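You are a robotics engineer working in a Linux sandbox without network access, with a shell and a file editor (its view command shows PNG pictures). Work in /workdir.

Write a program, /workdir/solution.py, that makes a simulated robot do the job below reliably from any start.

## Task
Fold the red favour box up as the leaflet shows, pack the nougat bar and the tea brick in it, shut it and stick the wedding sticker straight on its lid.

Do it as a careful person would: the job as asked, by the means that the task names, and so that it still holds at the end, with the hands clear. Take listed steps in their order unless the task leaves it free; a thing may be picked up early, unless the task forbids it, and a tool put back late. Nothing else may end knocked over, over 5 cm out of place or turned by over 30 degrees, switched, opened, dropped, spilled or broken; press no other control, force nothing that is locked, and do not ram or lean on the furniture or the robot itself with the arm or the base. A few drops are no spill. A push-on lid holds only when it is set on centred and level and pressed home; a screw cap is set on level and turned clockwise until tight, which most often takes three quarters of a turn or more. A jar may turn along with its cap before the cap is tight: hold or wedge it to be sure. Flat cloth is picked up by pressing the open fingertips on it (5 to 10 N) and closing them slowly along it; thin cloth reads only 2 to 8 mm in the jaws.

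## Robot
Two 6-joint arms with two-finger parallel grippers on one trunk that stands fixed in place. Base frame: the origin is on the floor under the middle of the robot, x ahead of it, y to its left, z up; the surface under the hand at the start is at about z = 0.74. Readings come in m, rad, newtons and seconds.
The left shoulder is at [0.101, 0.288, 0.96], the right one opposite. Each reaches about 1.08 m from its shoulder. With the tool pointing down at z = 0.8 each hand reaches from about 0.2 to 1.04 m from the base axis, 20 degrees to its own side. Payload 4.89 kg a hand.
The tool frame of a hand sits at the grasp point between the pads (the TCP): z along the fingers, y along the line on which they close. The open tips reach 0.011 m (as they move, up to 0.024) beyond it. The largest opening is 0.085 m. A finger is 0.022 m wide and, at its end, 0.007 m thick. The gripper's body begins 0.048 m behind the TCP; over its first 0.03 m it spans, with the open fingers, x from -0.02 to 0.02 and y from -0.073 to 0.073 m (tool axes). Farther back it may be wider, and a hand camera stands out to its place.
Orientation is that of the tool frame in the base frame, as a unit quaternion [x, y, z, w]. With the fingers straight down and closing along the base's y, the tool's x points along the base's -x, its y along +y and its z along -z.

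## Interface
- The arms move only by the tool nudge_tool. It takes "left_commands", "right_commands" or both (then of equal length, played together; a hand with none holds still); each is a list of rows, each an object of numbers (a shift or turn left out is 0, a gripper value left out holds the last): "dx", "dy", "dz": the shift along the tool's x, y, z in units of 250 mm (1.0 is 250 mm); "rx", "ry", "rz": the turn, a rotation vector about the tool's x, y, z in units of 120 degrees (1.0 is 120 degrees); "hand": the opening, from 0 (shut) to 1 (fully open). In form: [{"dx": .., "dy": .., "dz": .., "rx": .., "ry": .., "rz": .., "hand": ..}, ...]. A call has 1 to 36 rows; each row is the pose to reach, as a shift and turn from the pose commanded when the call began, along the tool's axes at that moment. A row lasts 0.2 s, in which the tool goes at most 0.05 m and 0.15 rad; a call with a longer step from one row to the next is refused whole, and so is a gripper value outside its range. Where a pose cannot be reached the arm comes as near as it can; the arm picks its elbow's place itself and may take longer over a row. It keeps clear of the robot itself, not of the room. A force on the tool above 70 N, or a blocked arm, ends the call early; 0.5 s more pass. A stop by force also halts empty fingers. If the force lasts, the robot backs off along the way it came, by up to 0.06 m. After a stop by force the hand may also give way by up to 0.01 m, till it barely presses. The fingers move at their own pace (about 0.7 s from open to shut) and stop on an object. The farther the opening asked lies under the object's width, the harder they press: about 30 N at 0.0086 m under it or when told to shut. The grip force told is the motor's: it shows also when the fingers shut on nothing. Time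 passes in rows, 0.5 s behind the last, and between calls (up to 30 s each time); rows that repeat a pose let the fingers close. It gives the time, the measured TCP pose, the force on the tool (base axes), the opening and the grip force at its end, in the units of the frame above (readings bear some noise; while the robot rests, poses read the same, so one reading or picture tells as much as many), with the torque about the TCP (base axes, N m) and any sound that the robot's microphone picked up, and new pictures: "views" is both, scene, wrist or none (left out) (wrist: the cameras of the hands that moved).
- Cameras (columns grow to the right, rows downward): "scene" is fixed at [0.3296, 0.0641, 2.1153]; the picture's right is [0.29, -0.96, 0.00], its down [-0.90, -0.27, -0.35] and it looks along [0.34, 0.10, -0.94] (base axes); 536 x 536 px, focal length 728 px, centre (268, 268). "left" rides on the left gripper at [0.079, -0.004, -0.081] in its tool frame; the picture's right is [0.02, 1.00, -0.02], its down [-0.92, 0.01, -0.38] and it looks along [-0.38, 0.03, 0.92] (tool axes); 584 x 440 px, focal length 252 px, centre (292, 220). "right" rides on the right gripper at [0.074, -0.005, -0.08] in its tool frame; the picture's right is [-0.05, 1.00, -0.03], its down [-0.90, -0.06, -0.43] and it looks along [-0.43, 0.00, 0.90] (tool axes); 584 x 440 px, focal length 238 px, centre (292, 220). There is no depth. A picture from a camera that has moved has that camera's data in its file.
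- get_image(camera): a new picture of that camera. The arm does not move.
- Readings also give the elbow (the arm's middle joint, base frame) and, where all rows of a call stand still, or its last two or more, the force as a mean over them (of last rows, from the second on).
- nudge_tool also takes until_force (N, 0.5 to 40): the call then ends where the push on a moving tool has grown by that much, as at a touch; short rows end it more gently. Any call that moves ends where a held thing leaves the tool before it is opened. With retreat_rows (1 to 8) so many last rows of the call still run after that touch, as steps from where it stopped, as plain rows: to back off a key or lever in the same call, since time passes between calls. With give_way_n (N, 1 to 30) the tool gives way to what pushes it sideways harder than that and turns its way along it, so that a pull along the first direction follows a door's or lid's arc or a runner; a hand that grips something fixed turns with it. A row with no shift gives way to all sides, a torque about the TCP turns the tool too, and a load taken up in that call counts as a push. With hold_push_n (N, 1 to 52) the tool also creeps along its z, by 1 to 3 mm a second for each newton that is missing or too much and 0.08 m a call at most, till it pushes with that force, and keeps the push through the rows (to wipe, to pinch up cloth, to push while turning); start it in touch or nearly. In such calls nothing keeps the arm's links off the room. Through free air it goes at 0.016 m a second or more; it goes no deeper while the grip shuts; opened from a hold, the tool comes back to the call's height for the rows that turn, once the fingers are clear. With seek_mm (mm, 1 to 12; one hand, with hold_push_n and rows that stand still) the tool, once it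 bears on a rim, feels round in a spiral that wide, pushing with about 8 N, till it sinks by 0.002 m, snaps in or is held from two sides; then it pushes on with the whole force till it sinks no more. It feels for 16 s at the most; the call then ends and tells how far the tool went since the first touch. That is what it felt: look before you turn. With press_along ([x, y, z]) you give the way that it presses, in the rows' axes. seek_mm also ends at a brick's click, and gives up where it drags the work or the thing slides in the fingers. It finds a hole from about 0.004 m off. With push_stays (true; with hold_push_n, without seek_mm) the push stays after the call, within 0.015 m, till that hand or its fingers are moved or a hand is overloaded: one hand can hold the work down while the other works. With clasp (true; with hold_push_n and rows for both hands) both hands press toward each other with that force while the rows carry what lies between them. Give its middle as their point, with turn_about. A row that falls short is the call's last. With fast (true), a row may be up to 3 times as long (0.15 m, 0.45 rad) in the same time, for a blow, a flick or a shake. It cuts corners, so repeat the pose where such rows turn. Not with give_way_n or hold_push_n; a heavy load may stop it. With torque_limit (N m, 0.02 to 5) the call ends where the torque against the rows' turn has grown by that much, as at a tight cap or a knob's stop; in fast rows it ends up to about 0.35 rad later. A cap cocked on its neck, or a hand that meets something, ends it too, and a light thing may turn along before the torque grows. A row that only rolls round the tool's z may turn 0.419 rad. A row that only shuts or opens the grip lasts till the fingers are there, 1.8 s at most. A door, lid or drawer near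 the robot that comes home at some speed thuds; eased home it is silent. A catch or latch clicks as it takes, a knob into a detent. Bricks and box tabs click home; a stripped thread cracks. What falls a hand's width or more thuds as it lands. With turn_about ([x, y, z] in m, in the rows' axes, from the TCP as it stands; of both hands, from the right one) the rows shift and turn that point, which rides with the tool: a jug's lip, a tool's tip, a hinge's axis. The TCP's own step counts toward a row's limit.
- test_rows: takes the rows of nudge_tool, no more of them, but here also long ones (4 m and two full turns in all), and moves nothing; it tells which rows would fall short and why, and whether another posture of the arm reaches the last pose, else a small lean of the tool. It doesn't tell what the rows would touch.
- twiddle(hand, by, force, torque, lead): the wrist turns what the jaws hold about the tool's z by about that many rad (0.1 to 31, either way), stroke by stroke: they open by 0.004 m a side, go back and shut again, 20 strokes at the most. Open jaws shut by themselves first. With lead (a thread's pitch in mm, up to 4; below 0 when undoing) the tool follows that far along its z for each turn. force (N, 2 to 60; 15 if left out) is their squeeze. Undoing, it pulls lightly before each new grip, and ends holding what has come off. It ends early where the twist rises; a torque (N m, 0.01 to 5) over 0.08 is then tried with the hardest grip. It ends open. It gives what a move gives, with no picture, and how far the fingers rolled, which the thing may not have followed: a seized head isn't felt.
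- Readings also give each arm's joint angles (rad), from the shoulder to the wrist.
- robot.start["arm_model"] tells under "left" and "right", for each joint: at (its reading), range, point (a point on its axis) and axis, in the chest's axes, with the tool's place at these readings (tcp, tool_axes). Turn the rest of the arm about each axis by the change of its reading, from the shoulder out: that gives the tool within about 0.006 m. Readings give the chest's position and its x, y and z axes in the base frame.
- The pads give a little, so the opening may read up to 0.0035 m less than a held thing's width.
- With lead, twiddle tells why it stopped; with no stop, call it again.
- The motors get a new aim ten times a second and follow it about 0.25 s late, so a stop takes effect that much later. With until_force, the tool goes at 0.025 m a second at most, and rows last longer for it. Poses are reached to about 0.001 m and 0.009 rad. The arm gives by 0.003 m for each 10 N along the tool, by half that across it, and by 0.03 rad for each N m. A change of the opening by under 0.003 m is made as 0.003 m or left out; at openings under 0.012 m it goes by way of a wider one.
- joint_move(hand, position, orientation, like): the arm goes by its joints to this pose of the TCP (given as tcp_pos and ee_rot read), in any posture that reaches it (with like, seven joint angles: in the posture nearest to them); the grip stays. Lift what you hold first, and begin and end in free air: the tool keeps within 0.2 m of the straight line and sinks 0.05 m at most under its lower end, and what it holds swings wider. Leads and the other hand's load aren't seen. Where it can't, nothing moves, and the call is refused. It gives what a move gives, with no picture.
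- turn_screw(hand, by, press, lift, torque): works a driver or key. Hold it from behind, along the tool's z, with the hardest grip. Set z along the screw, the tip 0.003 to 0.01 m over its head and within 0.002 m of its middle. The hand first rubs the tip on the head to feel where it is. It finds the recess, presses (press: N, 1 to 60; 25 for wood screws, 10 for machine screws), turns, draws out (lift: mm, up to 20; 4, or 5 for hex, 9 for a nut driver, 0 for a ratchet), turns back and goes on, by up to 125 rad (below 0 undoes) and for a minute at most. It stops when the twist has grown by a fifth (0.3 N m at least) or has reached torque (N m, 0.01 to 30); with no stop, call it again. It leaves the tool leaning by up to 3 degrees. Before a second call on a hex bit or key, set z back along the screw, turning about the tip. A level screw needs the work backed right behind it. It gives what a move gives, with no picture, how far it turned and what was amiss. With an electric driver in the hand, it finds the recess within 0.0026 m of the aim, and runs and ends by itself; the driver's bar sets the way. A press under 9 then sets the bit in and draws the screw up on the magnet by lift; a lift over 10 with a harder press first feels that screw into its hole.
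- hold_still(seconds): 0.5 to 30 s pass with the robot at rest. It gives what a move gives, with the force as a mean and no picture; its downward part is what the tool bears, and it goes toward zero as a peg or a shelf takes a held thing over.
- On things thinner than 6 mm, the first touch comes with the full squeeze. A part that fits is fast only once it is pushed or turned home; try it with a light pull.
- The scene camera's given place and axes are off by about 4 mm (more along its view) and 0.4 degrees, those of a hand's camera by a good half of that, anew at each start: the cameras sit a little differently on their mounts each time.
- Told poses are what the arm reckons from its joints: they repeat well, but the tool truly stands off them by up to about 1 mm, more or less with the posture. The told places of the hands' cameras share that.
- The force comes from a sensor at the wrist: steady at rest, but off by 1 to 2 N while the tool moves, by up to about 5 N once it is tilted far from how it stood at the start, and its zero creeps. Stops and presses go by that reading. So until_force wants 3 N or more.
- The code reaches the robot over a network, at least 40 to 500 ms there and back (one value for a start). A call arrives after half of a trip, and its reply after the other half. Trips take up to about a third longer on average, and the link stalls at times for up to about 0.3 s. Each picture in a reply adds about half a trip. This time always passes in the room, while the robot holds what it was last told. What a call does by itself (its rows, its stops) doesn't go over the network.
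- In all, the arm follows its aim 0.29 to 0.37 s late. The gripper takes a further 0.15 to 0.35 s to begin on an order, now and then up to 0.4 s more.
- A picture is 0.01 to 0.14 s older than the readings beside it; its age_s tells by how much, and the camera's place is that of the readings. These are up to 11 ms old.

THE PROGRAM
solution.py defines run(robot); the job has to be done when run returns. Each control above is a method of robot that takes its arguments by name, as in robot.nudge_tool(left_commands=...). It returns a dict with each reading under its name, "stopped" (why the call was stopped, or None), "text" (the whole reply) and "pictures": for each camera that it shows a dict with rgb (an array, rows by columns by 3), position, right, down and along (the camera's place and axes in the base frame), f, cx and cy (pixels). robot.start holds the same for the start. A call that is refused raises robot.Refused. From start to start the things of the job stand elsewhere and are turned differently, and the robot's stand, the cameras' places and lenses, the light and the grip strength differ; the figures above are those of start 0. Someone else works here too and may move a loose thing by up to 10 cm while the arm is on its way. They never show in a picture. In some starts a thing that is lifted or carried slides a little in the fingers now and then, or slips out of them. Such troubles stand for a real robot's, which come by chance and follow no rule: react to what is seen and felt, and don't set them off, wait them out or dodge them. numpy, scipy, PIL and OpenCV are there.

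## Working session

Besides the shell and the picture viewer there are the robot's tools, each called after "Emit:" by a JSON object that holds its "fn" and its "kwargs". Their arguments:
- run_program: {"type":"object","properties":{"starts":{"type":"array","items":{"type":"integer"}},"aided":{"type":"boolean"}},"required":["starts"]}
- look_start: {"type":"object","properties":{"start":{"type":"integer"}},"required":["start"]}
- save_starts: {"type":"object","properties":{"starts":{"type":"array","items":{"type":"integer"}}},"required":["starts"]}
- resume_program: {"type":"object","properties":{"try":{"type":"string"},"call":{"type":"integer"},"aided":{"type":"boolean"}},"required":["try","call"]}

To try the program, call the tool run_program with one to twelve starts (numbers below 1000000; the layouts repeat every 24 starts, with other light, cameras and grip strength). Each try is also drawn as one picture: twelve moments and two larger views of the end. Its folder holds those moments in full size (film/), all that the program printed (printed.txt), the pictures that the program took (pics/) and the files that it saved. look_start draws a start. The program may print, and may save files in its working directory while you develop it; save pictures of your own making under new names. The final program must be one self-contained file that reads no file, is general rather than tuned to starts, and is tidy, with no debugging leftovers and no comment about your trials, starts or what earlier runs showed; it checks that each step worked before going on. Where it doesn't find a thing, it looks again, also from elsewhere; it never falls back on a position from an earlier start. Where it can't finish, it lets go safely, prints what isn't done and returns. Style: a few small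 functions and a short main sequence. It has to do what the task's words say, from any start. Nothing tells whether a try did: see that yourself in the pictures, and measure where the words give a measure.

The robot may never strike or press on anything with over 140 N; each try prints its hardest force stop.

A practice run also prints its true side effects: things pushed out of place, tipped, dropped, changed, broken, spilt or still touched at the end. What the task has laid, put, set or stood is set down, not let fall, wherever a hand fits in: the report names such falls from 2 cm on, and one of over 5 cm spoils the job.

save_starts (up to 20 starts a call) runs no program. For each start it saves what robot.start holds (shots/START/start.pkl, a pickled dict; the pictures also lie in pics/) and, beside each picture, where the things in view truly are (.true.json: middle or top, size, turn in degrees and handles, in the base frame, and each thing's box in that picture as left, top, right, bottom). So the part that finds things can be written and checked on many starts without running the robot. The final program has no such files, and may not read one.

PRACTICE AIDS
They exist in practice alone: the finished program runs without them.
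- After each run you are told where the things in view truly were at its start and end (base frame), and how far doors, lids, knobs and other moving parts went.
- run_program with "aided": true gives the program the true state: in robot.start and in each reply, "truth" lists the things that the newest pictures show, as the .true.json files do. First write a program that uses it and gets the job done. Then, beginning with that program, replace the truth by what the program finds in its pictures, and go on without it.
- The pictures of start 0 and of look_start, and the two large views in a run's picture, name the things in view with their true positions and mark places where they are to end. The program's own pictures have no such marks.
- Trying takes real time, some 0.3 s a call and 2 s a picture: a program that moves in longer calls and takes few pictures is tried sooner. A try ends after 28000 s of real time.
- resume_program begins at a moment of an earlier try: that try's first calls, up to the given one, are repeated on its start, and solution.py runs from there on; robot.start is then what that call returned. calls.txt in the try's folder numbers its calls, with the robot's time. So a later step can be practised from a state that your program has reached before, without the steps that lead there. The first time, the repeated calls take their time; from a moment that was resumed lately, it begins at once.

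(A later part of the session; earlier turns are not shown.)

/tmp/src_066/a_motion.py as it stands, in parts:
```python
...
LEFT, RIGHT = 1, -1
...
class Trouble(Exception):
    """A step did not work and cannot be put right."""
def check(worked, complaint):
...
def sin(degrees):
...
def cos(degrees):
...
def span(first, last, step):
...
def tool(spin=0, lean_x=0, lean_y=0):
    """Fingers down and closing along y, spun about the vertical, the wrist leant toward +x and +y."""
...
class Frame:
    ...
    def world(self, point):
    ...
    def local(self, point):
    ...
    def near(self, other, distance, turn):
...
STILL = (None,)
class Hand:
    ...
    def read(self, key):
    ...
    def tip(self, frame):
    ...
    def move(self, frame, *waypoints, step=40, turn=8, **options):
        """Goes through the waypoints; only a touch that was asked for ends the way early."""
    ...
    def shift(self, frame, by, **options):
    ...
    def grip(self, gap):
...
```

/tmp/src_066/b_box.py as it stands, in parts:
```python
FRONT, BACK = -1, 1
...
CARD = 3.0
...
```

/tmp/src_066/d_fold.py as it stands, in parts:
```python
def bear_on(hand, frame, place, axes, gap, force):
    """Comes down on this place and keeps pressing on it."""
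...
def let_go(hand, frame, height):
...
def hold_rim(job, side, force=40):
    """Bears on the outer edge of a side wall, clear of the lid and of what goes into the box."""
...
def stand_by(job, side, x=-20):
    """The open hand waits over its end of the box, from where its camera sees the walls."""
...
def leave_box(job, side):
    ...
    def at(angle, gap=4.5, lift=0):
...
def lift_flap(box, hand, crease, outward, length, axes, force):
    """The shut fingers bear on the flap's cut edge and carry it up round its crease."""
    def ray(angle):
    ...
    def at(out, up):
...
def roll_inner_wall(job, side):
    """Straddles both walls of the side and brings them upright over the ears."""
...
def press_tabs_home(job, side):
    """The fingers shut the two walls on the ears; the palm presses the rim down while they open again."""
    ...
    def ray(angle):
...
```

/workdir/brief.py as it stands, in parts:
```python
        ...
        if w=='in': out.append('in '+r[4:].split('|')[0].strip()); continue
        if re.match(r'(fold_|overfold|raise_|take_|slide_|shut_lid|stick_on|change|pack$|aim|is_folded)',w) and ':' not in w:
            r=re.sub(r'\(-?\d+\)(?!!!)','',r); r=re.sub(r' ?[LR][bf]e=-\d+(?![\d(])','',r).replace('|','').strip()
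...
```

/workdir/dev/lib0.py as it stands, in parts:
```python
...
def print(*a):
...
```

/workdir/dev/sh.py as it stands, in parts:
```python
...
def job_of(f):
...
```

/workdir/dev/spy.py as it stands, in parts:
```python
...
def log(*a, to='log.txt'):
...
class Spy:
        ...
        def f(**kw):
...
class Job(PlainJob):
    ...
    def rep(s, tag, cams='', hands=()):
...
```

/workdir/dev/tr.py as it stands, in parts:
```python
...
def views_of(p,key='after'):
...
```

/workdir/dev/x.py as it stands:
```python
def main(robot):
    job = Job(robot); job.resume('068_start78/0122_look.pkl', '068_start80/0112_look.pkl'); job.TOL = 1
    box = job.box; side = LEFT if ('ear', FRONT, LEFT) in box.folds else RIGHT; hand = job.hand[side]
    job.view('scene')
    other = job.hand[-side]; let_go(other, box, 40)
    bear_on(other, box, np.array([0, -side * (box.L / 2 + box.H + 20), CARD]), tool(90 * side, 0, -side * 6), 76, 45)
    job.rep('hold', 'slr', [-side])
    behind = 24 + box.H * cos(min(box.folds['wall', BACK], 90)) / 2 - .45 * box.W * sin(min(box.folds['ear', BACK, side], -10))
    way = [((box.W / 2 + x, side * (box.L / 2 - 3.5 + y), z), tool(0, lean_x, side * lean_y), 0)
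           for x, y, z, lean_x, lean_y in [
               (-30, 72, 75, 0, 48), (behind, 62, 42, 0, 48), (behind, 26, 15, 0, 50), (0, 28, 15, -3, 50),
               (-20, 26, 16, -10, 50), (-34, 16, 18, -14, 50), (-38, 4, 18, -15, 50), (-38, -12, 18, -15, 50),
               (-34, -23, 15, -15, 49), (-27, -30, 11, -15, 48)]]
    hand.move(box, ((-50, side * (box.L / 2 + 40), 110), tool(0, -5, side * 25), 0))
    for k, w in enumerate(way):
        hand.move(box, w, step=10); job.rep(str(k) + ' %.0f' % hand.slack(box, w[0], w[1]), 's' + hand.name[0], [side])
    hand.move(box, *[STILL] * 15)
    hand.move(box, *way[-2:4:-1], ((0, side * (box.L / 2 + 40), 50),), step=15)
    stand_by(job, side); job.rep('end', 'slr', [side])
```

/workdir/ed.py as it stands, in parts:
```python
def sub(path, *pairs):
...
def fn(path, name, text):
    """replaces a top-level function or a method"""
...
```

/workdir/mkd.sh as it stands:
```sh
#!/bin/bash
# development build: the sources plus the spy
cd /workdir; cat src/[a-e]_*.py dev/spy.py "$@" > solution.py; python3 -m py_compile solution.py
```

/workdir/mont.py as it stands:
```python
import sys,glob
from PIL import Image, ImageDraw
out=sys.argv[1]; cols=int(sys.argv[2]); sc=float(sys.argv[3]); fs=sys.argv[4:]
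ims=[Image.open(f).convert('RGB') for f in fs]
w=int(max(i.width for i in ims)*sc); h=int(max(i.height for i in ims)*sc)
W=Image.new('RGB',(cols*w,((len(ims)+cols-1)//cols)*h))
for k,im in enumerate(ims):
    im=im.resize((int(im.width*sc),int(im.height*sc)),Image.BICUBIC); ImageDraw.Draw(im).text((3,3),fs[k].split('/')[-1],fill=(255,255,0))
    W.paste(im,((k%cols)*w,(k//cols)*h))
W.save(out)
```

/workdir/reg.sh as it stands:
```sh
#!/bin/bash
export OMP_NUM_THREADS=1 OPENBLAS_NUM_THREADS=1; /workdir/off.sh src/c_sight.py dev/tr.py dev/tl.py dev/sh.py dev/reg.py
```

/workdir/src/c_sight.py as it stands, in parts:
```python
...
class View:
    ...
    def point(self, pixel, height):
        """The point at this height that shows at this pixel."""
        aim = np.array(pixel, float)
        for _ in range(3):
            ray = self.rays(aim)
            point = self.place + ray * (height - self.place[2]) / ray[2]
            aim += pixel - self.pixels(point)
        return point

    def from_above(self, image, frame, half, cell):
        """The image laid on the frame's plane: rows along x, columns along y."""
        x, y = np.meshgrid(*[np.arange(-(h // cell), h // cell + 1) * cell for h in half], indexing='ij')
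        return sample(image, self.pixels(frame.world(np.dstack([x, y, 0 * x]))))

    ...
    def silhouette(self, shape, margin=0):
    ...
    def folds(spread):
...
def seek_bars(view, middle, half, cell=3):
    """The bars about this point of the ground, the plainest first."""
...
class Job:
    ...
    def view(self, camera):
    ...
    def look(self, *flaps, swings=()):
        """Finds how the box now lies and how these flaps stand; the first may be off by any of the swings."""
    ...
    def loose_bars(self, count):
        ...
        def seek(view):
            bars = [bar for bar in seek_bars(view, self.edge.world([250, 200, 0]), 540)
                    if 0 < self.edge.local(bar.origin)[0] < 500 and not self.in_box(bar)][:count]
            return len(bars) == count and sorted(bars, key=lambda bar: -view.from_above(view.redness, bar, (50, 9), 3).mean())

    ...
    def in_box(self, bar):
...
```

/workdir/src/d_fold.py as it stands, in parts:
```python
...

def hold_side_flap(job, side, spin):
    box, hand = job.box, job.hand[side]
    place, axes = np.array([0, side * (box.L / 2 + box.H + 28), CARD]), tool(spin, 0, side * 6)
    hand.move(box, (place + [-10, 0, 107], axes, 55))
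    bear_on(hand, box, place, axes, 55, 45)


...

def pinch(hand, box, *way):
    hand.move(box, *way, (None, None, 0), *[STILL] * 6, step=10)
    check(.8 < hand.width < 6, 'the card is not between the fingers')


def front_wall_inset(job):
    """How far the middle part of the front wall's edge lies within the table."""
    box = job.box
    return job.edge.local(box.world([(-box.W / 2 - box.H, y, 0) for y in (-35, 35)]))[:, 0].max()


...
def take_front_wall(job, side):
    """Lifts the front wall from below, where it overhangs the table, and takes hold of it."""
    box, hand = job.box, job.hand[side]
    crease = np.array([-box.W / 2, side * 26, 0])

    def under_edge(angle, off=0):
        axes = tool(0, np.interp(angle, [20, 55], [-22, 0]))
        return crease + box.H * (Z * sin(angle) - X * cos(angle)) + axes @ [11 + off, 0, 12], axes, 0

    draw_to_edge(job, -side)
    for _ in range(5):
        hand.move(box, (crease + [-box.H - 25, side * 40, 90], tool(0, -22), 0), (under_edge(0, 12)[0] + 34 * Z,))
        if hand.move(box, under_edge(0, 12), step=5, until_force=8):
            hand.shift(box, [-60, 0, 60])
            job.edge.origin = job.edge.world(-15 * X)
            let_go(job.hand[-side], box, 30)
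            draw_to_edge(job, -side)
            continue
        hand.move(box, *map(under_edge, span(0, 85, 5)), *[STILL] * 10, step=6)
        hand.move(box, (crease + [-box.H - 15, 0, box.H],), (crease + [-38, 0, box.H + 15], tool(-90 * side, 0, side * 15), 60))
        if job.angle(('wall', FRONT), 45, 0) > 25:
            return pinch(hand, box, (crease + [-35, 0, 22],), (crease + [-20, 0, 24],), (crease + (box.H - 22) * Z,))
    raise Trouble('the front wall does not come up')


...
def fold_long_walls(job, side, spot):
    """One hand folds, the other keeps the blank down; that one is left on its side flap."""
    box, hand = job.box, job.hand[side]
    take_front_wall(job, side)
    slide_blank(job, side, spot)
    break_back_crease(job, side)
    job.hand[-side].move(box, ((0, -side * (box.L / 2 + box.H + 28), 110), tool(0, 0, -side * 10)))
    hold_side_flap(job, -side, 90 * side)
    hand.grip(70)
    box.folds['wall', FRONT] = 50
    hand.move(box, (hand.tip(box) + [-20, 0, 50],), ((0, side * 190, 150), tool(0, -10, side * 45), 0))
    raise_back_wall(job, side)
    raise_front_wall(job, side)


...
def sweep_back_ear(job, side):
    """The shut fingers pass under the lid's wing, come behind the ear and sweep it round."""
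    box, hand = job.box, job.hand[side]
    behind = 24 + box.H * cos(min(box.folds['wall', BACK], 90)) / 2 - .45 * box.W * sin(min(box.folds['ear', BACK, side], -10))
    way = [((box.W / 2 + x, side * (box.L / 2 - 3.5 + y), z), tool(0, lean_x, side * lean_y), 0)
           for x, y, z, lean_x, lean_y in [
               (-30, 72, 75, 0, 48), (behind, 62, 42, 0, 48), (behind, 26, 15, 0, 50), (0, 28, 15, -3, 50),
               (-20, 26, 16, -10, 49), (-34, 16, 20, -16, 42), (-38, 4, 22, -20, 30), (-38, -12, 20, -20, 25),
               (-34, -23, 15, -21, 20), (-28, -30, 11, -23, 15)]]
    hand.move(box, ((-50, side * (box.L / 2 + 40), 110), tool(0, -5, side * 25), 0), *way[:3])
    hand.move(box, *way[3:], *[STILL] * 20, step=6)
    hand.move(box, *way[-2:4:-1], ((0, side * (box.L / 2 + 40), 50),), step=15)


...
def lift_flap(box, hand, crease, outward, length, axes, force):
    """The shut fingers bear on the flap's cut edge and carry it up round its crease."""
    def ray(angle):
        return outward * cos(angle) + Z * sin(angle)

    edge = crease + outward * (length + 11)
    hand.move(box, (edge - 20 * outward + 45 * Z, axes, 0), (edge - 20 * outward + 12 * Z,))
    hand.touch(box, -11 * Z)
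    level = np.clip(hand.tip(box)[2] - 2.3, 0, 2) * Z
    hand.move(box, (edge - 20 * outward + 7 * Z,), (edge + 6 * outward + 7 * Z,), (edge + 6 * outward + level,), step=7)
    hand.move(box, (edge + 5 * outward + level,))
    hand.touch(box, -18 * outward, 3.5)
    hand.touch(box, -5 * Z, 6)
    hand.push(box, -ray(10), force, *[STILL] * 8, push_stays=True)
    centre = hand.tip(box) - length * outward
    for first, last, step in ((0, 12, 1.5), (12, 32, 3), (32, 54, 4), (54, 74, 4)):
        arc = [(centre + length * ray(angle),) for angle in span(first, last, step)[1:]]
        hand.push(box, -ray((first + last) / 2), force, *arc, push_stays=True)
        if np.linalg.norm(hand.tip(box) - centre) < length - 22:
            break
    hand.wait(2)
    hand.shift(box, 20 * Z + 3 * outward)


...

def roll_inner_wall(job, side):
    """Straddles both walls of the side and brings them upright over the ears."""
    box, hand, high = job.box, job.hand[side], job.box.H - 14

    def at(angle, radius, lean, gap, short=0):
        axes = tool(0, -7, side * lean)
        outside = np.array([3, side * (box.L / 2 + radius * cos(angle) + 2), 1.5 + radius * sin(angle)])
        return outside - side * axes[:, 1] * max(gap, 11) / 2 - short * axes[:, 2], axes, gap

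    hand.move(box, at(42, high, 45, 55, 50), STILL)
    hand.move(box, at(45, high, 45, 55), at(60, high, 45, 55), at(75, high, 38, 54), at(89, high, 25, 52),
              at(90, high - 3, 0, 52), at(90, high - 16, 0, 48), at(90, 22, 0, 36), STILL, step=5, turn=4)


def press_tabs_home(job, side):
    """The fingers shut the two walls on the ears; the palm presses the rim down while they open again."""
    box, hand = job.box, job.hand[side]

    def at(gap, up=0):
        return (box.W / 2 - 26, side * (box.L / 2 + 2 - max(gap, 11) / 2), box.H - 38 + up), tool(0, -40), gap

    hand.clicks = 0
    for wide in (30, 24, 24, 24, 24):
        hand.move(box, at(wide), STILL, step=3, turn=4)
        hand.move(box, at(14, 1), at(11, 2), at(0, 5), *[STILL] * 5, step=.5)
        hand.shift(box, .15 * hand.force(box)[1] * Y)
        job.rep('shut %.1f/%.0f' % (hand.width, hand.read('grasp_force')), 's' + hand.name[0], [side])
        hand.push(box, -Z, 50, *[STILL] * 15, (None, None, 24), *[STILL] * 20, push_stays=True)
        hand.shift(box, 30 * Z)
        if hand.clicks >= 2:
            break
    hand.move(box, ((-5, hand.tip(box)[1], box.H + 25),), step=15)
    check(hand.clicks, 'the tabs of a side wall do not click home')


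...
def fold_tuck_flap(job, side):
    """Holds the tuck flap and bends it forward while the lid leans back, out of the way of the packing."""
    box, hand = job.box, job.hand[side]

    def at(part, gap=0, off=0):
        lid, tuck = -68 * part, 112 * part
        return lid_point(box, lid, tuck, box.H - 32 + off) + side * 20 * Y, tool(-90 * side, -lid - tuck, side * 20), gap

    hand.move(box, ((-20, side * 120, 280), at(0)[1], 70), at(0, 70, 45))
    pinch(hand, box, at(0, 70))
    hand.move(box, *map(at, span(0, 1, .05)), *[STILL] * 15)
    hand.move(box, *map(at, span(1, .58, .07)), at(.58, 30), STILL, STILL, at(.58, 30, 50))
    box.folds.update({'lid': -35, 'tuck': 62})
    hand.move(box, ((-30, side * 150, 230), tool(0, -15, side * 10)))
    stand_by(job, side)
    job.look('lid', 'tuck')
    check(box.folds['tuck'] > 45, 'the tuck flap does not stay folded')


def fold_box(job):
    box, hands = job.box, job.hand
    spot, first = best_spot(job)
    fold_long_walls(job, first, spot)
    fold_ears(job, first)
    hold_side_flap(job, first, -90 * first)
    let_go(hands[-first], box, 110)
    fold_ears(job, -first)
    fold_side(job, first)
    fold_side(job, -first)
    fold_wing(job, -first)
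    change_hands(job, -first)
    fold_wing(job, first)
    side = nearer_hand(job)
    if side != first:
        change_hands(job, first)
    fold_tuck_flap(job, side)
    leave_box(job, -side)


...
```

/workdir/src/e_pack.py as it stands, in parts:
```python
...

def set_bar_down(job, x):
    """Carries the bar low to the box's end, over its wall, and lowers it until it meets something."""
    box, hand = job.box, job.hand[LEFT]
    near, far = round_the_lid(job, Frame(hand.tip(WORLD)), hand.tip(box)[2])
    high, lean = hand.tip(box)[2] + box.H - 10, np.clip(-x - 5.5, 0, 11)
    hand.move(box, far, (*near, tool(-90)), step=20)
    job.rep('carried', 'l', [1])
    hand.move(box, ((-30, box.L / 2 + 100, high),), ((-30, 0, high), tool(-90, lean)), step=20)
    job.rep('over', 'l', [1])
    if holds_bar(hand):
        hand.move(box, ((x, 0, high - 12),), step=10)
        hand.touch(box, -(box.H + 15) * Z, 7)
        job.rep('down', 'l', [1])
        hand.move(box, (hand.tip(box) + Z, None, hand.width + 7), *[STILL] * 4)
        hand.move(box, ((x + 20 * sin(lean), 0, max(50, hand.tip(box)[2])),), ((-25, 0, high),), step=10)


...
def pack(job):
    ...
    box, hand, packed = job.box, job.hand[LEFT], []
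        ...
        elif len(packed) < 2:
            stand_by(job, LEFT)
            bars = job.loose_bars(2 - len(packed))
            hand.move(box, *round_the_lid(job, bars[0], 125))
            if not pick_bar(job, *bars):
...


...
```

```bash
cd /workdir; tail -22 runs/068_start80/trace.txt; grep -h "pinch:" runs/06[568]*/trace.txt | awk '{print $5}' | sort | uniq -c; d=runs/068_start80; python3 mont.py v/a.png 3 1 $(ls $d/pics/*_left.png | tail -1) $(ls $d/pics/*_scene.png | tail -1) $(ls $d/film/* | tail -1); python3 -c "
from PIL import Image
Image.open('$d/film.png').crop((690,600,1230,1000)).save('v/b.png')"
```

```text
#156 stand_by:824 l:-20,134,125.2 f-0,1,1 g85.3 
#157 hold_floor:801 r:-33,-19,100.8 f-0,-1,-0 g0.0 
#158 bear_on:781 r:-19,-18,18.5 f-0,-0,-1 g0.0 
#159 bear_on:782 r:-19,-18,4.6 f-1,-0,1 g0.0 T
#160 bear_on:783 r:-19,-18,3.8 f-12,-6,44 g0.0 
#161 bear_on:783 r:-19,-18,3.8 f-7,-3,44 g0.0 
#162 bear_on:783 r:-19,-18,3.9 f-4,-2,45 g0.0 
#166 raise_outer_wall:1120 l:-0,201,110.2 f-0,-1,0 g0.0 
#167 lift_flap:1097 l:1,220,11.6 f-0,-0,0 g0.0 
#168 lift_flap:1098 l:1,220,2.9 f-0,-0,2 g0.0 T
#169 lift_flap:1100 l:-1,246,0.9 f-0,-0,1 g0.0 
#170 lift_flap:1101 l:-0,245,0.7 f-0,0,0 g0.0 
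#171 lift_flap:1102 l:-0,240,0.1 f-1,3,1 g0.0 T
#172 lift_flap:1103 l:-0,240,0.1 f-1,3,1 g0.0 T
#173 lift_flap:1104 l:0,240,0.2 f-2,14,3 g0.0 
#174 lift_flap:1108 l:1,239,13.9 f-2,13,2 g0.0 
#175 lift_flap:1108 l:1,228,38.2 f0,12,6 g0.0 
#176 lift_flap:1108 l:-0,204,50.2 f0,2,1 g0.0 
#177 lift_flap:1108 l:-0,178,44.7 f-0,2,1 g0.0 
#179 lift_flap:1112 l:0,175,50.9 f-1,0,-0 g0.0 
#180 raise_outer_wall:1122 l:-0,205,81.9 f-1,0,0 g70.5 
#184 pinch:856 l:0,163,47.3 f-1,1,1 g0.0 
      1 g0.0
     30 g2.7
     30 g2.8
     13 g2.9
      9 g3.1
     20 g3.2
      5 g3.3
```

View /workdir/v/a.png

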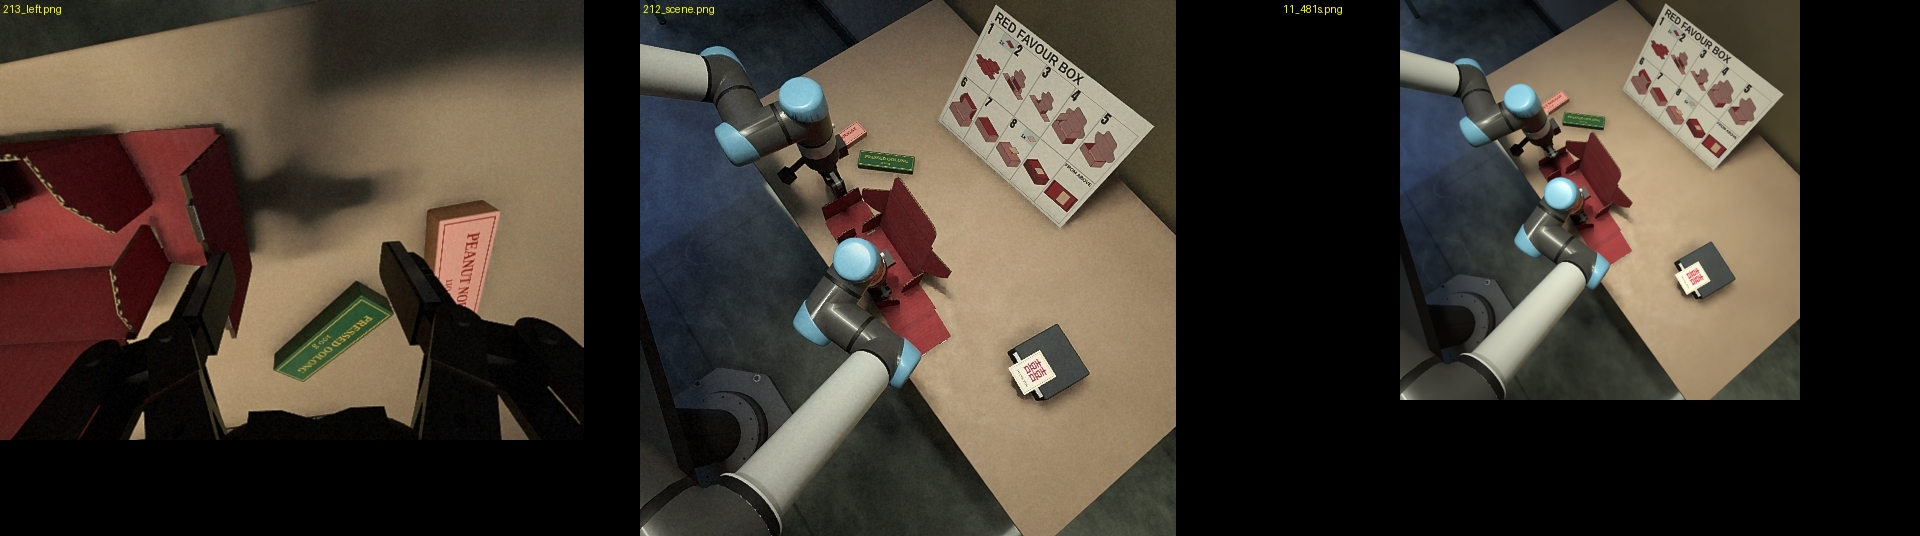

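View /workdir/v/b.png

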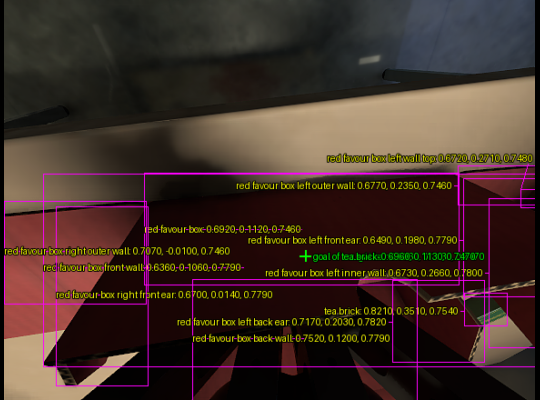

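```bash
cd /workdir; python3 - <<'E'
import glob,re,numpy as np
for d in sorted(glob.glob('runs/06[568]*')):
    L=[l.split() for l in open(d+'/trace.txt') if 'lift_flap' in l]
    groups=[];cur=[]
    for l in L:
        n=int(l[1].split(':')[1])
        if cur and n<cur[-1][0]: groups.append(cur);cur=[]
        cur.append((n,l))
    groups.append(cur)
    res=re.findall(r'raise_outer_wall.*?([LR]i=\S+(?: \| .*)?)',open(d+'/log.txt').read())
    out=[]
    for g,r in zip(groups,res):
        p0=np.array(list(map(float,g[6][1][2][2:].split(','))))
        fs=[np.linalg.norm(list(map(float,l[3][1:].split(',')))) for n,l in g[6:-1]]
        out.append('/'.join('%.0f'%f for f in fs)+' '+r.strip())
    print(d[5:],' ; '.join(out))
E
```

```text
065_start52 15/15/14/2/2 Li=39(40) ; 14/13/13/13/2 Ri=36(37)
065_start53 17/14/13/12/1 Li=37(38) ; 15/14/13/11/12 Ri=38(38)
065_start55 16/15/14/1/2 Li=40(41) ; 13/14/14/12/14 Ri=38(38)
065_start56 15/15/13/12/12 Li=39(38) ; 17/15/13/11/1 Ri=36(37)
065_start57 17/15/14/11/2 Li=36(37) ; 13/15/14/13/1 Ri=38(39)
065_start58 14/15/14/11/2 Li=37(37) ; 16/16/14/3/3 Ri=36(37)
065_start60 16/15/14/12/12 Li=42(42) ; 14/15/13/13/14 Ri=43(42)
065_start61 14/15/14/11/2 Li=35(37) ; 14/15/16/12/1 Ri=36(37)
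066_start62 14/13/13/14/1 Li=37(36) ; 15/14/12/12/2 Ri=37(37)
066_start63 17/14/14/12/2 Li=36(37) ; 14/15/13/11/11 Ri=39(39)
066_start64 16/15/14/11/11 Li=39(40) ; 17/15/12/12/3 Ri=43(44)
066_start65 18/15/13/12/2 Ri=37(37) ; 14/15/12/2/1 Li=36(38)
066_start66 15/15/13/1/1 Li=53(53) ; 15/15/14/12/2 Ri=35(36)
066_start67 16/15/13/4/3 Li=36(37) ; 15/15/13/12/2 Ri=35(37)
066_start68 15/14/15/12/2 Li=36(38) ; 15/13/13/12/1 Ri=37(38)
066_start69 15/14/12/11/2 Li=39(39) ; 15/16/13/11/1 Ri=36(39)
066_start70 15/14/12/11/3 Li=36(37) ; 16/15/14/10/3 Ri=38(39)
066_start71 13/15/13/12/2 Ri=34(36) ; 15/13/13/11/3 Li=37(37)
068_start78 16/15/14/12/12 Ri=36(38)
068_start80 14/13/13/2/2 Li=60(64) | Lo=13 Lt=13
068_start84 15/14/14/3/2 Li=42(43) ; 14/15/13/12/2 Ri=38(38)
068_start85 15/16/12/12/1 Li=36(37) ; 17/14/13/12/2 Ri=35(37)
068_start86 16/14/13/11/2 Li=37(38) ; 14/16/13/12/1 Ri=37(38)
068_start87 16/16/14/12/13 Li=38(38) ; 16/16/14/11/1 Ri=36(37)
068_start88 16/15/13/13/2 Li=37(37) ; 16/15/13/11/3 Ri=38(40)
068_start89 15/13/12/2/1 Ri=43(43) ; 13/14/13/11/2 Li=36(37)
068_start90 14/15/14/12/1 Li=36(37) ; 16/15/13/11/3 Ri=36(35) | B=88
068_start91 15/14/14/13/2 Li=37(38) ; 15/15/14/12/2 Ri=36(37)
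```

```bash
cd /workdir; sed -n '/^#33/,$p' runs/068_start87/log.txt | cut -c1-170; awk '{n=substr($1,2)+0; if (n>=343 && n<=380 || n>=440 && n<=462) print}' runs/068_start87/trace.txt | cut -d' ' -f1-4 | tr '\n' ';'
```

```text
#337 fold_tuck_flap lid=-36(-36) tuck=62  
#351 bars nou err [252.7 -11.7  10.7] 2.0
 #376 carried -35,222,41 f0,0,-1 g41 box -22,1,1/2/0 n -35,219,42/0/1 t 22,298,10/-76/0 
 #378 over -30,-0,91 f1,0,-1 g41 box -22,1,1/2/0 n -31,-4,92/0/0 
 #381 down -0,-0,29 f-2,-1,0 g41 box -22,1,1/1/0 n -1,-2,31/0/1 lid=-44
#385 in box -1,-3 | n 0,-3,13
#395 in box 22,-2 | n 22,-2,13
#405 in box 24,-2 | n 24,-2,13
#415 in box 25,-2 | n 26,-2,13
#424 in box 27,-2 | n 28,-2,13
#433 in box 29,-3 | n 29,-2,13
#442 in box 31,-3 | n 31,-3,13
 #457 carried -35,223,40 f0,0,-1 g42 box -3,8,1/-8/0 t -35,222,43/0/0 lid=-35 tuck=62
 #459 over -30,-0,93 f1,-0,-0 g42 box -3,8,1/-8/0 n 31,-3,13/-8/0 t -30,-1,95/-1/6 
 #462 down -12,1,32 f1,-1,1 g42 box -3,8,1/-8/0 n 31,-3,13/-8/0 t -11,0,35/0/6 
#466 in box 30,-2 -21,-2 | n 31,-3,13 t -20,-1,13
#474 shut_lid mv -3,8/-8 lid=-37(-35) tuck=61  
 #483 above -19,24,108 f-2,-1,2 g41 t -15,-11,13/3/0 lid=51 tuck=114
 #486 in -27,25,78 f2,-2,2 g54 n 36,-4,13/-0/0 t -15,-11,13/3/0 lid=70 tuck=106
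 #491 closed -38,25,62 f4,-2,15 g51 n 36,-4,13/-0/0 t -15,-10,13/3/0 lid=91 tuck=88
#501 shut_lid lid=89(91)  
 #509 pinched 298,-384,82 f1,5,-1 g0 w 320,-374,82/24/0 
 #512 peeled 306,-380,150 f1,5,-1 g0 w 319,-373,131/24/51 
 #515 borne -60,-169,148 f1,4,-2 g0 w -43,-168,130/-1/44 
 #526 aloft -16,-19,148 f0,4,-2 g0 w 2,-19,131/-1/39 
#564 stick_on lid=88(92)  
#565 stuck -0,-22/-1.0 (-0,-21/-1/2)
DONE 1988
#346 hold_rim:817 r:-14,-103,72.7 f2,1,1;#347 hold_rim:818 r:-15,-103,63.1 f1,0,0;#348 hold_rim:819 r:-14,-102,62.3 f-3,-1,16;#349 hold_rim:819 r:-14,-101,62.2 f-1,-1,16;#350 stand_by:824 l:-20,143,124.8 f-0,0,-2;#352 pack:1419 l:165,223,124.8 f-1,0,-1;#353 pick_bar:1354 l:168,-14,67.3 f18,5,17;#354 drag:1327 l:168,-14,63.8 f1,0,1;#355 drag:1328 l:170,-13,62.3 f0,0,-0;#356 drag:1328 l:168,-14,62.2 f0,0,0;#357 drag:1329 l:219,10,20.9 f0,0,1;#358 drag:1330 l:218,10,36.4 f1,0,-0;#359 let_go:787 l:218,10,55.9 f0,-0,0;#360 let_go:788 l:218,11,124.7 f0,0,-1;#361 pack:1422 l:-34,223,124.4 f1,-0,0;#362 stand_by:824 l:-21,142,125.0 f-0,0,-1;#364 outlooks:652 l:-255,381,297.3 f-0,-0,-2;#367 outlooks:654 l:-20,143,125.1 f-1,-0,-1;#368 pack:1419 l:146,234,125.6 f-1,0,-0;#369 pick_bar:1357 l:145,234,59.7 f0,-0,0;#371 pick_bar:1361 l:149,238,35.4 f0,-0,0;#372 pick_bar:1362 l:148,239,8.0 f0,-0,0;#373 pick_bar:1364 l:149,238,8.3 f1,-0,2;#374 pick_bar:1365 l:149,239,39.7 f0,-0,-1;#375 set_bar_down:1378 l:-35,222,40.7 f0,0,-1;#377 set_bar_down:1380 l:-30,-0,90.5 f1,0,-1;#379 set_bar_down:1383 l:-0,-0,80.1 f0,-0,-1;#380 set_bar_down:1384 l:-0,-0,28.9 f-2,-1,0;#440 slide_bar:1402 l:-20,0,81.8 f-0,-0,-2;#441 look_into_box:1391 l:-26,-15,87.6 f0,1,0;#443 stand_by:824 l:-19,143,124.1 f-0,-0,-1;#445 outlooks:652 l:-256,381,295.6 f0,-0,-1;#448 outlooks:654 l:-20,142,124.5 f-1,-0,-1;#449 pack:1419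 l:21,296,124.8 f-0,0,-1;#450 pick_bar:1357 l:20,295,59.9 f1,-0,0;#452 pick_bar:1361 l:21,297,35.9 f0,-1,-0;#453 pick_bar:1362 l:21,297,8.6 f0,-1,1;#454 pick_bar:1364 l:21,297,7.8 f1,-0,0;#455 pick_bar:1365 l:21,297,40.4 f0,-0,-1;#456 set_bar_down:1378 l:-35,223,40.4 f0,0,-1;#458 set_bar_down:1380 l:-30,-0,93.1 f1,-0,-0;#460 set_bar_down:1383 l:-12,1,80.5 f1,-0,0;#461 set_bar_down:1384 l:-12,1,32.2 f1,-1,1;
```

```bash
cd /workdir; cat dev/reg.py | head -80; cat off.sh; ls runs/068_start87/*bars*
```

```text
import sys, multiprocessing
def one(f):
    p=pickle.load(open(f,'rb'))
    if not p['args'] or len(p['pics'])!=3 or not all(isinstance(k,(str,tuple)) for k in p['args']) or set(p['kw'])-{'swing','swings'}: return
    T=p['T']; ks=[k for k in p['args'] if SHORT[k] in T]
    if not ks: return
    s,B,V,p=replay(f,folds=PRE(p))
    return f,s,max(abs(B.folds[k]-T[SHORT[k]]['now']) for k in ks),SHORT[ks[0]]
def PRE(p): return {}
def regress(pat,lim=4):
    with multiprocessing.get_context('fork').Pool(2) as P: R=[r for r in P.map(one,sorted(glob.glob(pat)),1) if r]
    for f,s,e,k in R:
        if e>lim: print(k,s)
    print(len(R),'looks; median',np.median([r[2] for r in R]),'over',sum(r[2]>lim for r in R))
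#!/bin/bash
# runs a python snippet (stdin) with the given sources loaded
cd /workdir; ( cat src/a_motion.py src/b_box.py dev/col.py "$@"; echo; echo 'np.set_printoptions(precision=1,suppress=True,linewidth=200)'; cat ) > /tmp/off_$$.py; python3 /tmp/off_$$.py; rm /tmp/off_$$.py
runs/068_start87/0023_bars.pkl
runs/068_start87/0351_bars.pkl
runs/068_start87/0367_bars.pkl
runs/068_start87/0448_bars.pkl
```

```bash
cd /workdir; cat dev/tr.py dev/tl.py dev/sh.py | grep -A9 -E "^def (pics|job_of)"; cat aud.sh | head -40; ./reg.sh <<'E'
ims=[]
for n in (351,367,448):
    p=pickle.load(open(f'runs/068_start87/{n:04d}_bars.pkl','rb')); print(n,[q['camera'] for q in p['pics']])
    ims.append(cv2.imdecode(p['pics'][0]['png'],1)[...,::-1])
cv2.imwrite('v/a.png',np.hstack(ims))
E
```

```text
def pics(fs,out,cols=3,sc=1):
    ims=[]
    for f in fs:
        f,k=(f,-1) if isinstance(f,str) else f
        f=glob.glob('runs/'+f+'*.pkl')[0]; p=pickle.load(open(f,'rb')); im=cv2.imdecode(p['pics'][k]['png'],1)[...,::-1]
        c=np.zeros((440,584,3),np.uint8); im=cv2.resize(im,(440,440),interpolation=cv2.INTER_AREA) if im.shape[0]>440 else im; c[:,:im.shape[1]]=im
        cv2.putText(c,f[5:-4],(3,14),0,.5,(0,255,255)); ims.append(c)
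    ims+=[0*ims[0]]*(-len(ims)%cols)
    cv2.imwrite(out,cv2.resize(np.vstack([np.hstack(ims[i:i+cols]) for i in range(0,len(ims),cols)]),None,fx=sc,fy=sc,interpolation=cv2.INTER_AREA))
def job_of(f):
    f=glob.glob('runs/'+f+'*.pkl')[0] if not f.startswith('runs') else f
    p=pickle.load(open(f,'rb')); V=views_of(p); j=Job.__new__(Job); j.errors=p['after']['errors']; j.box=Box(Z,0,Z); vars(j.box).update(p['after']['box'])
    j.tints=p['after'].get('tints') or {1:.38,0:-.2}; j.edge=p['after']['edge'] and Frame(**p['after']['edge'])
    j.view=lambda c: [v for v,q in zip(V,p['pics']) if q['camera']==c][-1]
    return j,p
#!/bin/bash
cd /workdir; export OMP_NUM_THREADS=1 OPENBLAS_NUM_THREADS=1
./off.sh src/c_sight.py src/d_fold.py src/e_pack.py dev/fake.py <<< 'audit(range(12))' > /tmp/a1 2>&1 & ./off.sh src/c_sight.py src/d_fold.py src/e_pack.py dev/fake.py <<< 'audit(range(12,24))' > /tmp/a2 2>&1; wait; cat /tmp/a1 /tmp/a2
351 ['scene']
367 ['scene', 'scene', 'left']
448 ['scene', 'scene', 'left']
```

View /workdir/v/a.png

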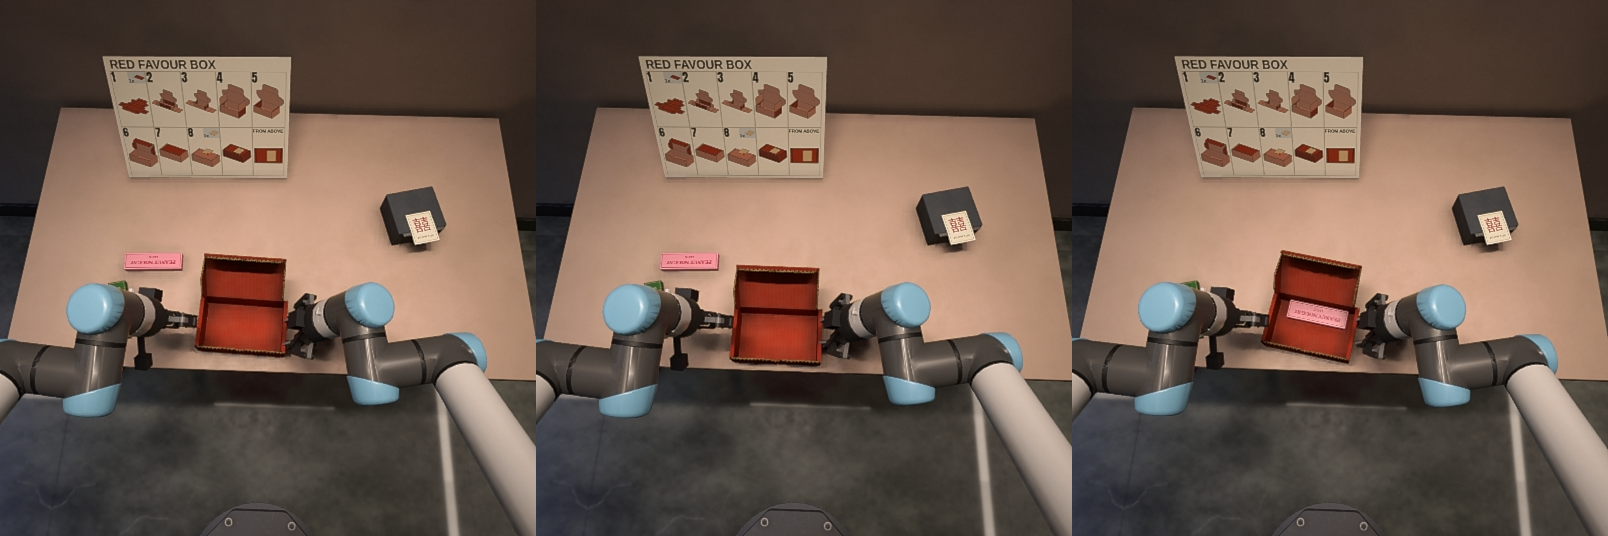

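```bash
cd /workdir; grep -h -E "hold_rim|draw_to_edge" runs/065_start53/trace.txt runs/068_start78/trace.txt runs/068_start86/trace.txt | cut -d' ' -f2-5| tr '\n' ';'; grep -n "in_box" -r src dev | cut -c1-100; python3 - <<'E'
from ed import *
fn(D,'hold_side_flap','''
def hold_side_flap(job, side):
    """The wide open fingers keep the blank from turning as well as from sliding."""
    box, hand = job.box, job.hand[side]
    place, axes = np.array([0, side * (box.L / 2 + box.H + 29), CARD]), tool(-90 * side, 0, side * 6)
    hand.move(box, (place + [-10, 0, 107], axes, 85))
    bear_on(hand, box, place, axes, 85, 45)
''')
sub(D,'''    hold_side_flap(job, -side, 90 * side)
    hand.grip(70)''','''    hold_side_flap(job, -side)
    hand.grip(70)''','hold_side_flap(job, -side, 90 * side)','hold_side_flap(job, -side)','hold_side_flap(job, first, -90 * first)','hold_side_flap(job, first)',
"""(-20, 26, 16, -10, 49), (-34, 16, 20, -16, 42), (-38, 4, 22, -20, 30), (-38, -12, 20, -20, 25),
               (-34, -23, 15, -21, 20), (-28, -30, 11, -23, 15)]]""","""(-20, 26, 16, -10, 50), (-34, 16, 18, -14, 50), (-38, 4, 18, -15, 50), (-38, -12, 18, -15, 50),
               (-34, -23, 15, -15, 49), (-27, -30, 11, -15, 48)]]""",
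'''        if np.linalg.norm(hand.tip(box) - centre) < length - 22:
            break
''','''        if np.linalg.norm(hand.force(box)) < force / 2.5:
            hand.move(box, (centre + length * ray(74) - 12 * Z,), step=5)
            break
''',
'''        if job.angle(('wall', FRONT), 45, 0) > 25:
            return pinch(hand, box, (crease + [-35, 0, 22],), (crease + [-20, 0, 24],), (crease + (box.H - 22) * Z,))
''','''        way = (crease + [-35, 0, 22],), (crease + [-20, 0, 24],), (crease + (box.H - 22) * Z,)
        if job.angle(('wall', FRONT), 45, 0) > 25 and pinch(hand, box, *way):
            return
''',
'''    pinch(hand, box, at(0, 70))
''','''    check(pinch(hand, box, at(0, 70)), 'the tuck flap is not between the fingers')
''',
'''    hand.clicks = 0
    for wide in (30, 24, 24, 24, 24):''','''    hand.clicks = 0
    for wide in (30, 24, 24):''',
'''    check(hand.clicks, 'the tabs of a side wall do not click home')
''','''    return hand.clicks
''',
'''    roll_inner_wall(job, side)
    press_tabs_home(job, side)
    stand_by(job, side)
''','''    for _ in range(3):
        roll_inner_wall(job, side)
        clicked = press_tabs_home(job, side)
        stand_by(job, side)
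        if clicked:
            break
        box.folds.update({('rim', side): 40, ('inner', side): 60})
        job.angle(('outer', side), 60, 30)
    check(clicked, 'the tabs of a side wall do not click home')
''')
fn(D,'pinch','''
def pinch(hand, box, *way):
    """Shuts the fingers at the end of the way; if no card is between them, they open and rise."""
    hand.move(box, *way, (None, None, 0), *[STILL] * 6, step=10)
    caught = .8 < hand.width < 6
    if not caught:
        hand.grip(20)
        let_go(hand, box, hand.tip(box)[2] + 60)
    return caught
''')
fn(D,'raise_outer_wall','''
def take_side_flap(job, side):
    """Lifts the end of the side flap and takes hold of it."""
    box, hand, out, angle = job.box, job.hand[side], side * Y, 0
    crease = out * (box.L / 2 + box.H + 3.4)
    for force in (15, 18, 21, 21, 21):
        if angle <= 20:
            hand.move(box, (crease + 40 * out + 110 * Z, tool(-90 * side), 0))
            lift_flap(box, hand, crease, out, box.H + 1, tool(-90 * side), force)
        hand.move(box, (crease + 44 * out + (box.H + 22) * Z, tool(), 70))
        angle = job.angle(('inner', side), max(angle, 35), 0)
        far = np.interp(angle, [45, 62], [44, 20])
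        if angle > 20 and pinch(hand, box, (hand.tip(box) + (far - 44) * out,), (crease + far * out + 16 * Z, tool(0, 0, side * 20)),
                                (crease + .6 * far * out + 20 * Z,), (crease + 3 * out + (box.H - 20) * Z, tool(0, -6))):
            return
    raise Trouble('a side flap does not come up')


def raise_outer_wall(job, side):
    box, hand, out = job.box, job.hand[side], side * Y
    take_side_flap(job, side)
    centre = hand.tip(box) - box.H * out
    hand.move(box, *[(centre + box.H * (out * cos(angle) + Z * sin(angle)),) for angle in span(0, 86, 5)], *[STILL] * 15)
    hand.grip(50)
    hand.shift(box, 40 * Z + 20 * out)
    box.folds.update({('outer', side): 48, ('rim', side): 2, ('inner', side): 34})
''')
fn(C,'in_box','')
sub(C,'''            bars = [bar for bar in seek_bars(view, self.edge.world([250, 200, 0]), 540)
                    if 0 < self.edge.local(bar.origin)[0] < 500 and not self.in_box(bar)][:count]
''','''            covered = np.maximum(view.silhouette(self.box), view.hidden)
            bars = [bar for bar in seek_bars(view, self.edge.world([250, 200, 0]), 540)
                    if 0 < self.edge.local(bar.origin)[0] < 500 and view.from_above(covered, bar, (60, 15), 3).mean() < .4][:count]
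''')
import re
s=open(C).read(); s=re.sub(r'\n{3,}(?=    def)','\n\n',s); open(C,'w').write(s)
sub(E,'''def set_bar_down(job, x):''','''def keep_hold(job):
    """Looks at the box; if it has moved, the right hand bears on its rim anew."""
    before = Frame(job.box.origin, job.box.yaw)
    job.look()
    if not job.box.near(before, 6, 3):
        leave_box(job, RIGHT)
        hold_rim(job, RIGHT, 15)


def set_bar_down(job, x):''',
'''    job.rep('carried', 'l', [1])
''','''    keep_hold(job)
''','''            stand_by(job, LEFT)
            bars =''','''            stand_by(job, LEFT)
            keep_hold(job)
            bars =''')
E
./mkd.sh; cat > /tmp/bars.py <<'E'
def oneb(f):
    j,p=job_of(f); V=views_of(p); T=p['allT']; out=[]
    for v,q in zip(V,p['pics']):
        cov=np.maximum(v.silhouette(j.box), v.hidden)
        for b in seek_bars(v, j.edge.world([250,200,0]),540):
            if not 0<j.edge.local(b.origin)[0]<500: continue
            c=v.from_above(cov,b,(60,15),3).mean()
            e,k=min((np.linalg.norm(np.array(T[k]['centre'])*1000-b.origin),k) for k in ('nougat bar','tea brick'))
            inb=(abs(j.box.local(b.origin))[:2]<(j.box.W/2,j.box.L/2)).all()
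            if e>20 or (inb and c<.9) or (not inb and c>.1): out.append((f[5:],q['camera'],'e%.0f c%.2f'%(e,c),inb,j.box.local(b.origin).round()))
    return out
with multiprocessing.get_context('fork').Pool(2) as P:
    fs=sorted(glob.glob('runs/06[568]*/*bars.pkl')); print(len(fs))
    for o in P.map(oneb,fs,1):
        for x in o: print(*x)
E
time ./reg.sh < /tmp/bars.py
```

```text
draw_to_edge:869 r:-83,-19,7.6 f4,-3,14 g52.0;draw_to_edge:870 r:-83,-19,6.2 f-3,-2,39 g54.8;draw_to_edge:870 r:-83,-19,6.3 f-1,-2,40 g54.5;draw_to_edge:869 r:-6,-25,8.5 f5,-2,12 g51.5;draw_to_edge:870 r:-5,-24,7.3 f-2,-1,38 g56.0;hold_rim:823 r:-13,-100,70.3 f-0,-1,0 g44.5;hold_rim:824 r:-13,-100,60.1 f1,-1,1 g44.5;hold_rim:825 r:-13,-99,60.2 f-2,-3,14 g36.7;hold_rim:823 r:-13,-100,70.9 f1,-2,0 g44.0;hold_rim:824 r:-13,-101,60.2 f1,-2,1 g44.0;hold_rim:825 r:-13,-99,59.1 f-6,-11,37 g46.5;hold_rim:825 r:-13,-98,58.8 f-5,-10,39 g48.8;hold_rim:825 r:-13,-99,58.7 f-4,-8,38 g48.5;draw_to_edge:872 l:-4,20,9.5 f3,2,12 g51.9;draw_to_edge:873 l:-4,19,8.3 f-3,-2,40 g56.1;draw_to_edge:872 l:13,24,10.1 f4,1,11 g51.3;draw_to_edge:873 l:14,23,8.7 f-2,-2,40 g54.8;draw_to_edge:872 r:-60,1,8.6 f3,-3,12 g51.2;draw_to_edge:873 r:-59,1,7.7 f-3,-0,39 g54.4;draw_to_edge:872 r:-0,-21,8.5 f2,-2,11 g51.2;draw_to_edge:873 r:0,-21,7.6 f-3,-0,40 g54.0;hold_rim:817 r:-13,-99,72.4 f-1,-0,1 g44.9;hold_rim:818 r:-14,-99,60.2 f-1,-1,1 g44.9;hold_rim:819 r:-13,-97,59.0 f-1,-1,13 g45.1;hold_rim:817 l:-14,98,72.2 f-1,1,1 g44.4;hold_rim:818 l:-14,98,60.3 f-1,1,2 g44.4;hold_rim:819 l:-13,97,59.3 f-8,7,38 g46.8;hold_rim:819 l:-13,97,59.4 f-6,7,40 g46.0;hold_rim:819 l:-13,97,59.6 f-5,8,40 g46.4;src/c_sight.py:422:                    if 0 < self.edge.local(bar.origin)[0] < 500 and not self.in_b
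src/c_sight.py:427:    def in_box(self, bar):
96
065_start52/0348_bars.pkl scene e3 c0.10 False [100. 377.  10.]
065_start55/0348_bars.pkl scene e3 c0.52 False [ 18. 318.  10.]
065_start57/0382_bars.pkl left e12 c0.83 False [ 11. 362.  10.]
065_start57/0415_bars.pkl left e12 c0.82 False [ 11. 362.  10.]
065_start58/0347_bars.pkl scene e1 c0.22 False [ 26. 345.  10.]
065_start58/0376_bars.pkl scene e1 c0.21 False [ 26. 345.  10.]
065_start60/0351_bars.pkl scene e2 c0.41 False [ 13. 362.  10.]
065_start60/0380_bars.pkl scene e2 c0.39 False [ 13. 362.  10.]
066_start64/0347_bars.pkl scene e2 c0.16 False [ 41. 338.  10.]
066_start69/0348_bars.pkl scene e4 c0.16 False [ 27. 346.  10.]
066_start69/0360_bars.pkl scene e4 c0.17 False [ 27. 346.  10.]
066_start69/0389_bars.pkl scene e4 c0.16 False [ 27. 346.  10.]
068_start84/0351_bars.pkl scene e1 c0.32 False [  5. 364.  10.]
068_start84/0380_bars.pkl scene e1 c0.32 False [  5. 364.  10.]
068_start85/0349_bars.pkl scene e2 c0.23 False [162. 434.  10.]
068_start85/0378_bars.pkl scene e2 c0.24 False [162. 434.  10.]
068_start85/0391_bars.pkl scene e2 c0.23 False [162. 434.  10.]
068_start86/0386_bars.pkl scene e2 c0.11 False [ 43. 402.  10.]
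068_start87/0351_bars.pkl scene e253 c0.89 False [165. -17.  21.]
068_start87/0367_bars.pkl left e454 c0.91 False [ 108. -216.   10.]
068_start87/0448_bars.pkl left e233 c0.86 False [ 116. -219.   10.]
real	4m18.209s
user	7m2.211s
sys	1m21.694s
```

```bash
cd /workdir; python3 - <<'E'
from ed import *
sub(C,'(60, 15), 3).mean() < .4]','(60, 15), 3).mean() < .6]')
sub('brief.py',"pack$|aim|is_folded)","pack$|aim|is_folded|keep_)")
E
./mkd.sh; python3 -m pyflakes solution.py 2>&1 | head -3; timeout 500 ./aud.sh | cut -c1-200 | tail -30
```

```text
python3.13: No module named pyflakes
    job = Job(robot); job.survey(); fold_box(job); pack(job); shut_lid(job); stick_on(job); job.park()
                                    ~~~~~~~~^^^^^
  File "/tmp/off_12412.py", line 1343, in fold_box
    fold_long_walls(job, first, spot)
    ~~~~~~~~~~~~~~~^^^^^^^^^^^^^^^^^^
  File "/tmp/off_12412.py", line 1110, in fold_long_walls
    take_front_wall(job, side)
    ~~~~~~~~~~~~~~~^^^^^^^^^^^
  File "/tmp/off_12412.py", line 974, in take_front_wall
    raise Trouble('the front wall does not come up')
Trouble: the front wall does not come up
Traceback (most recent call last):
  File "/tmp/off_12413.py", line 1691, in <module>
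    audit(range(12,24))
    ~~~~~^^^^^^^^^^^^^^
  File "/tmp/off_12413.py", line 1679, in audit
    main(n); b = Job.last.box
    ~~~~^^^
  File "/tmp/off_12413.py", line 1688, in main
    job = Job(robot); job.survey(); fold_box(job); pack(job); shut_lid(job); stick_on(job); job.park()
                                    ~~~~~~~~^^^^^
  File "/tmp/off_12413.py", line 1343, in fold_box
    fold_long_walls(job, first, spot)
    ~~~~~~~~~~~~~~~^^^^^^^^^^^^^^^^^^
  File "/tmp/off_12413.py", line 1110, in fold_long_walls
    take_front_wall(job, side)
    ~~~~~~~~~~~~~~~^^^^^^^^^^^
  File "/tmp/off_12413.py", line 974, in take_front_wall
    raise Trouble('the front wall does not come up')
Trouble: the front wall does not come up
```

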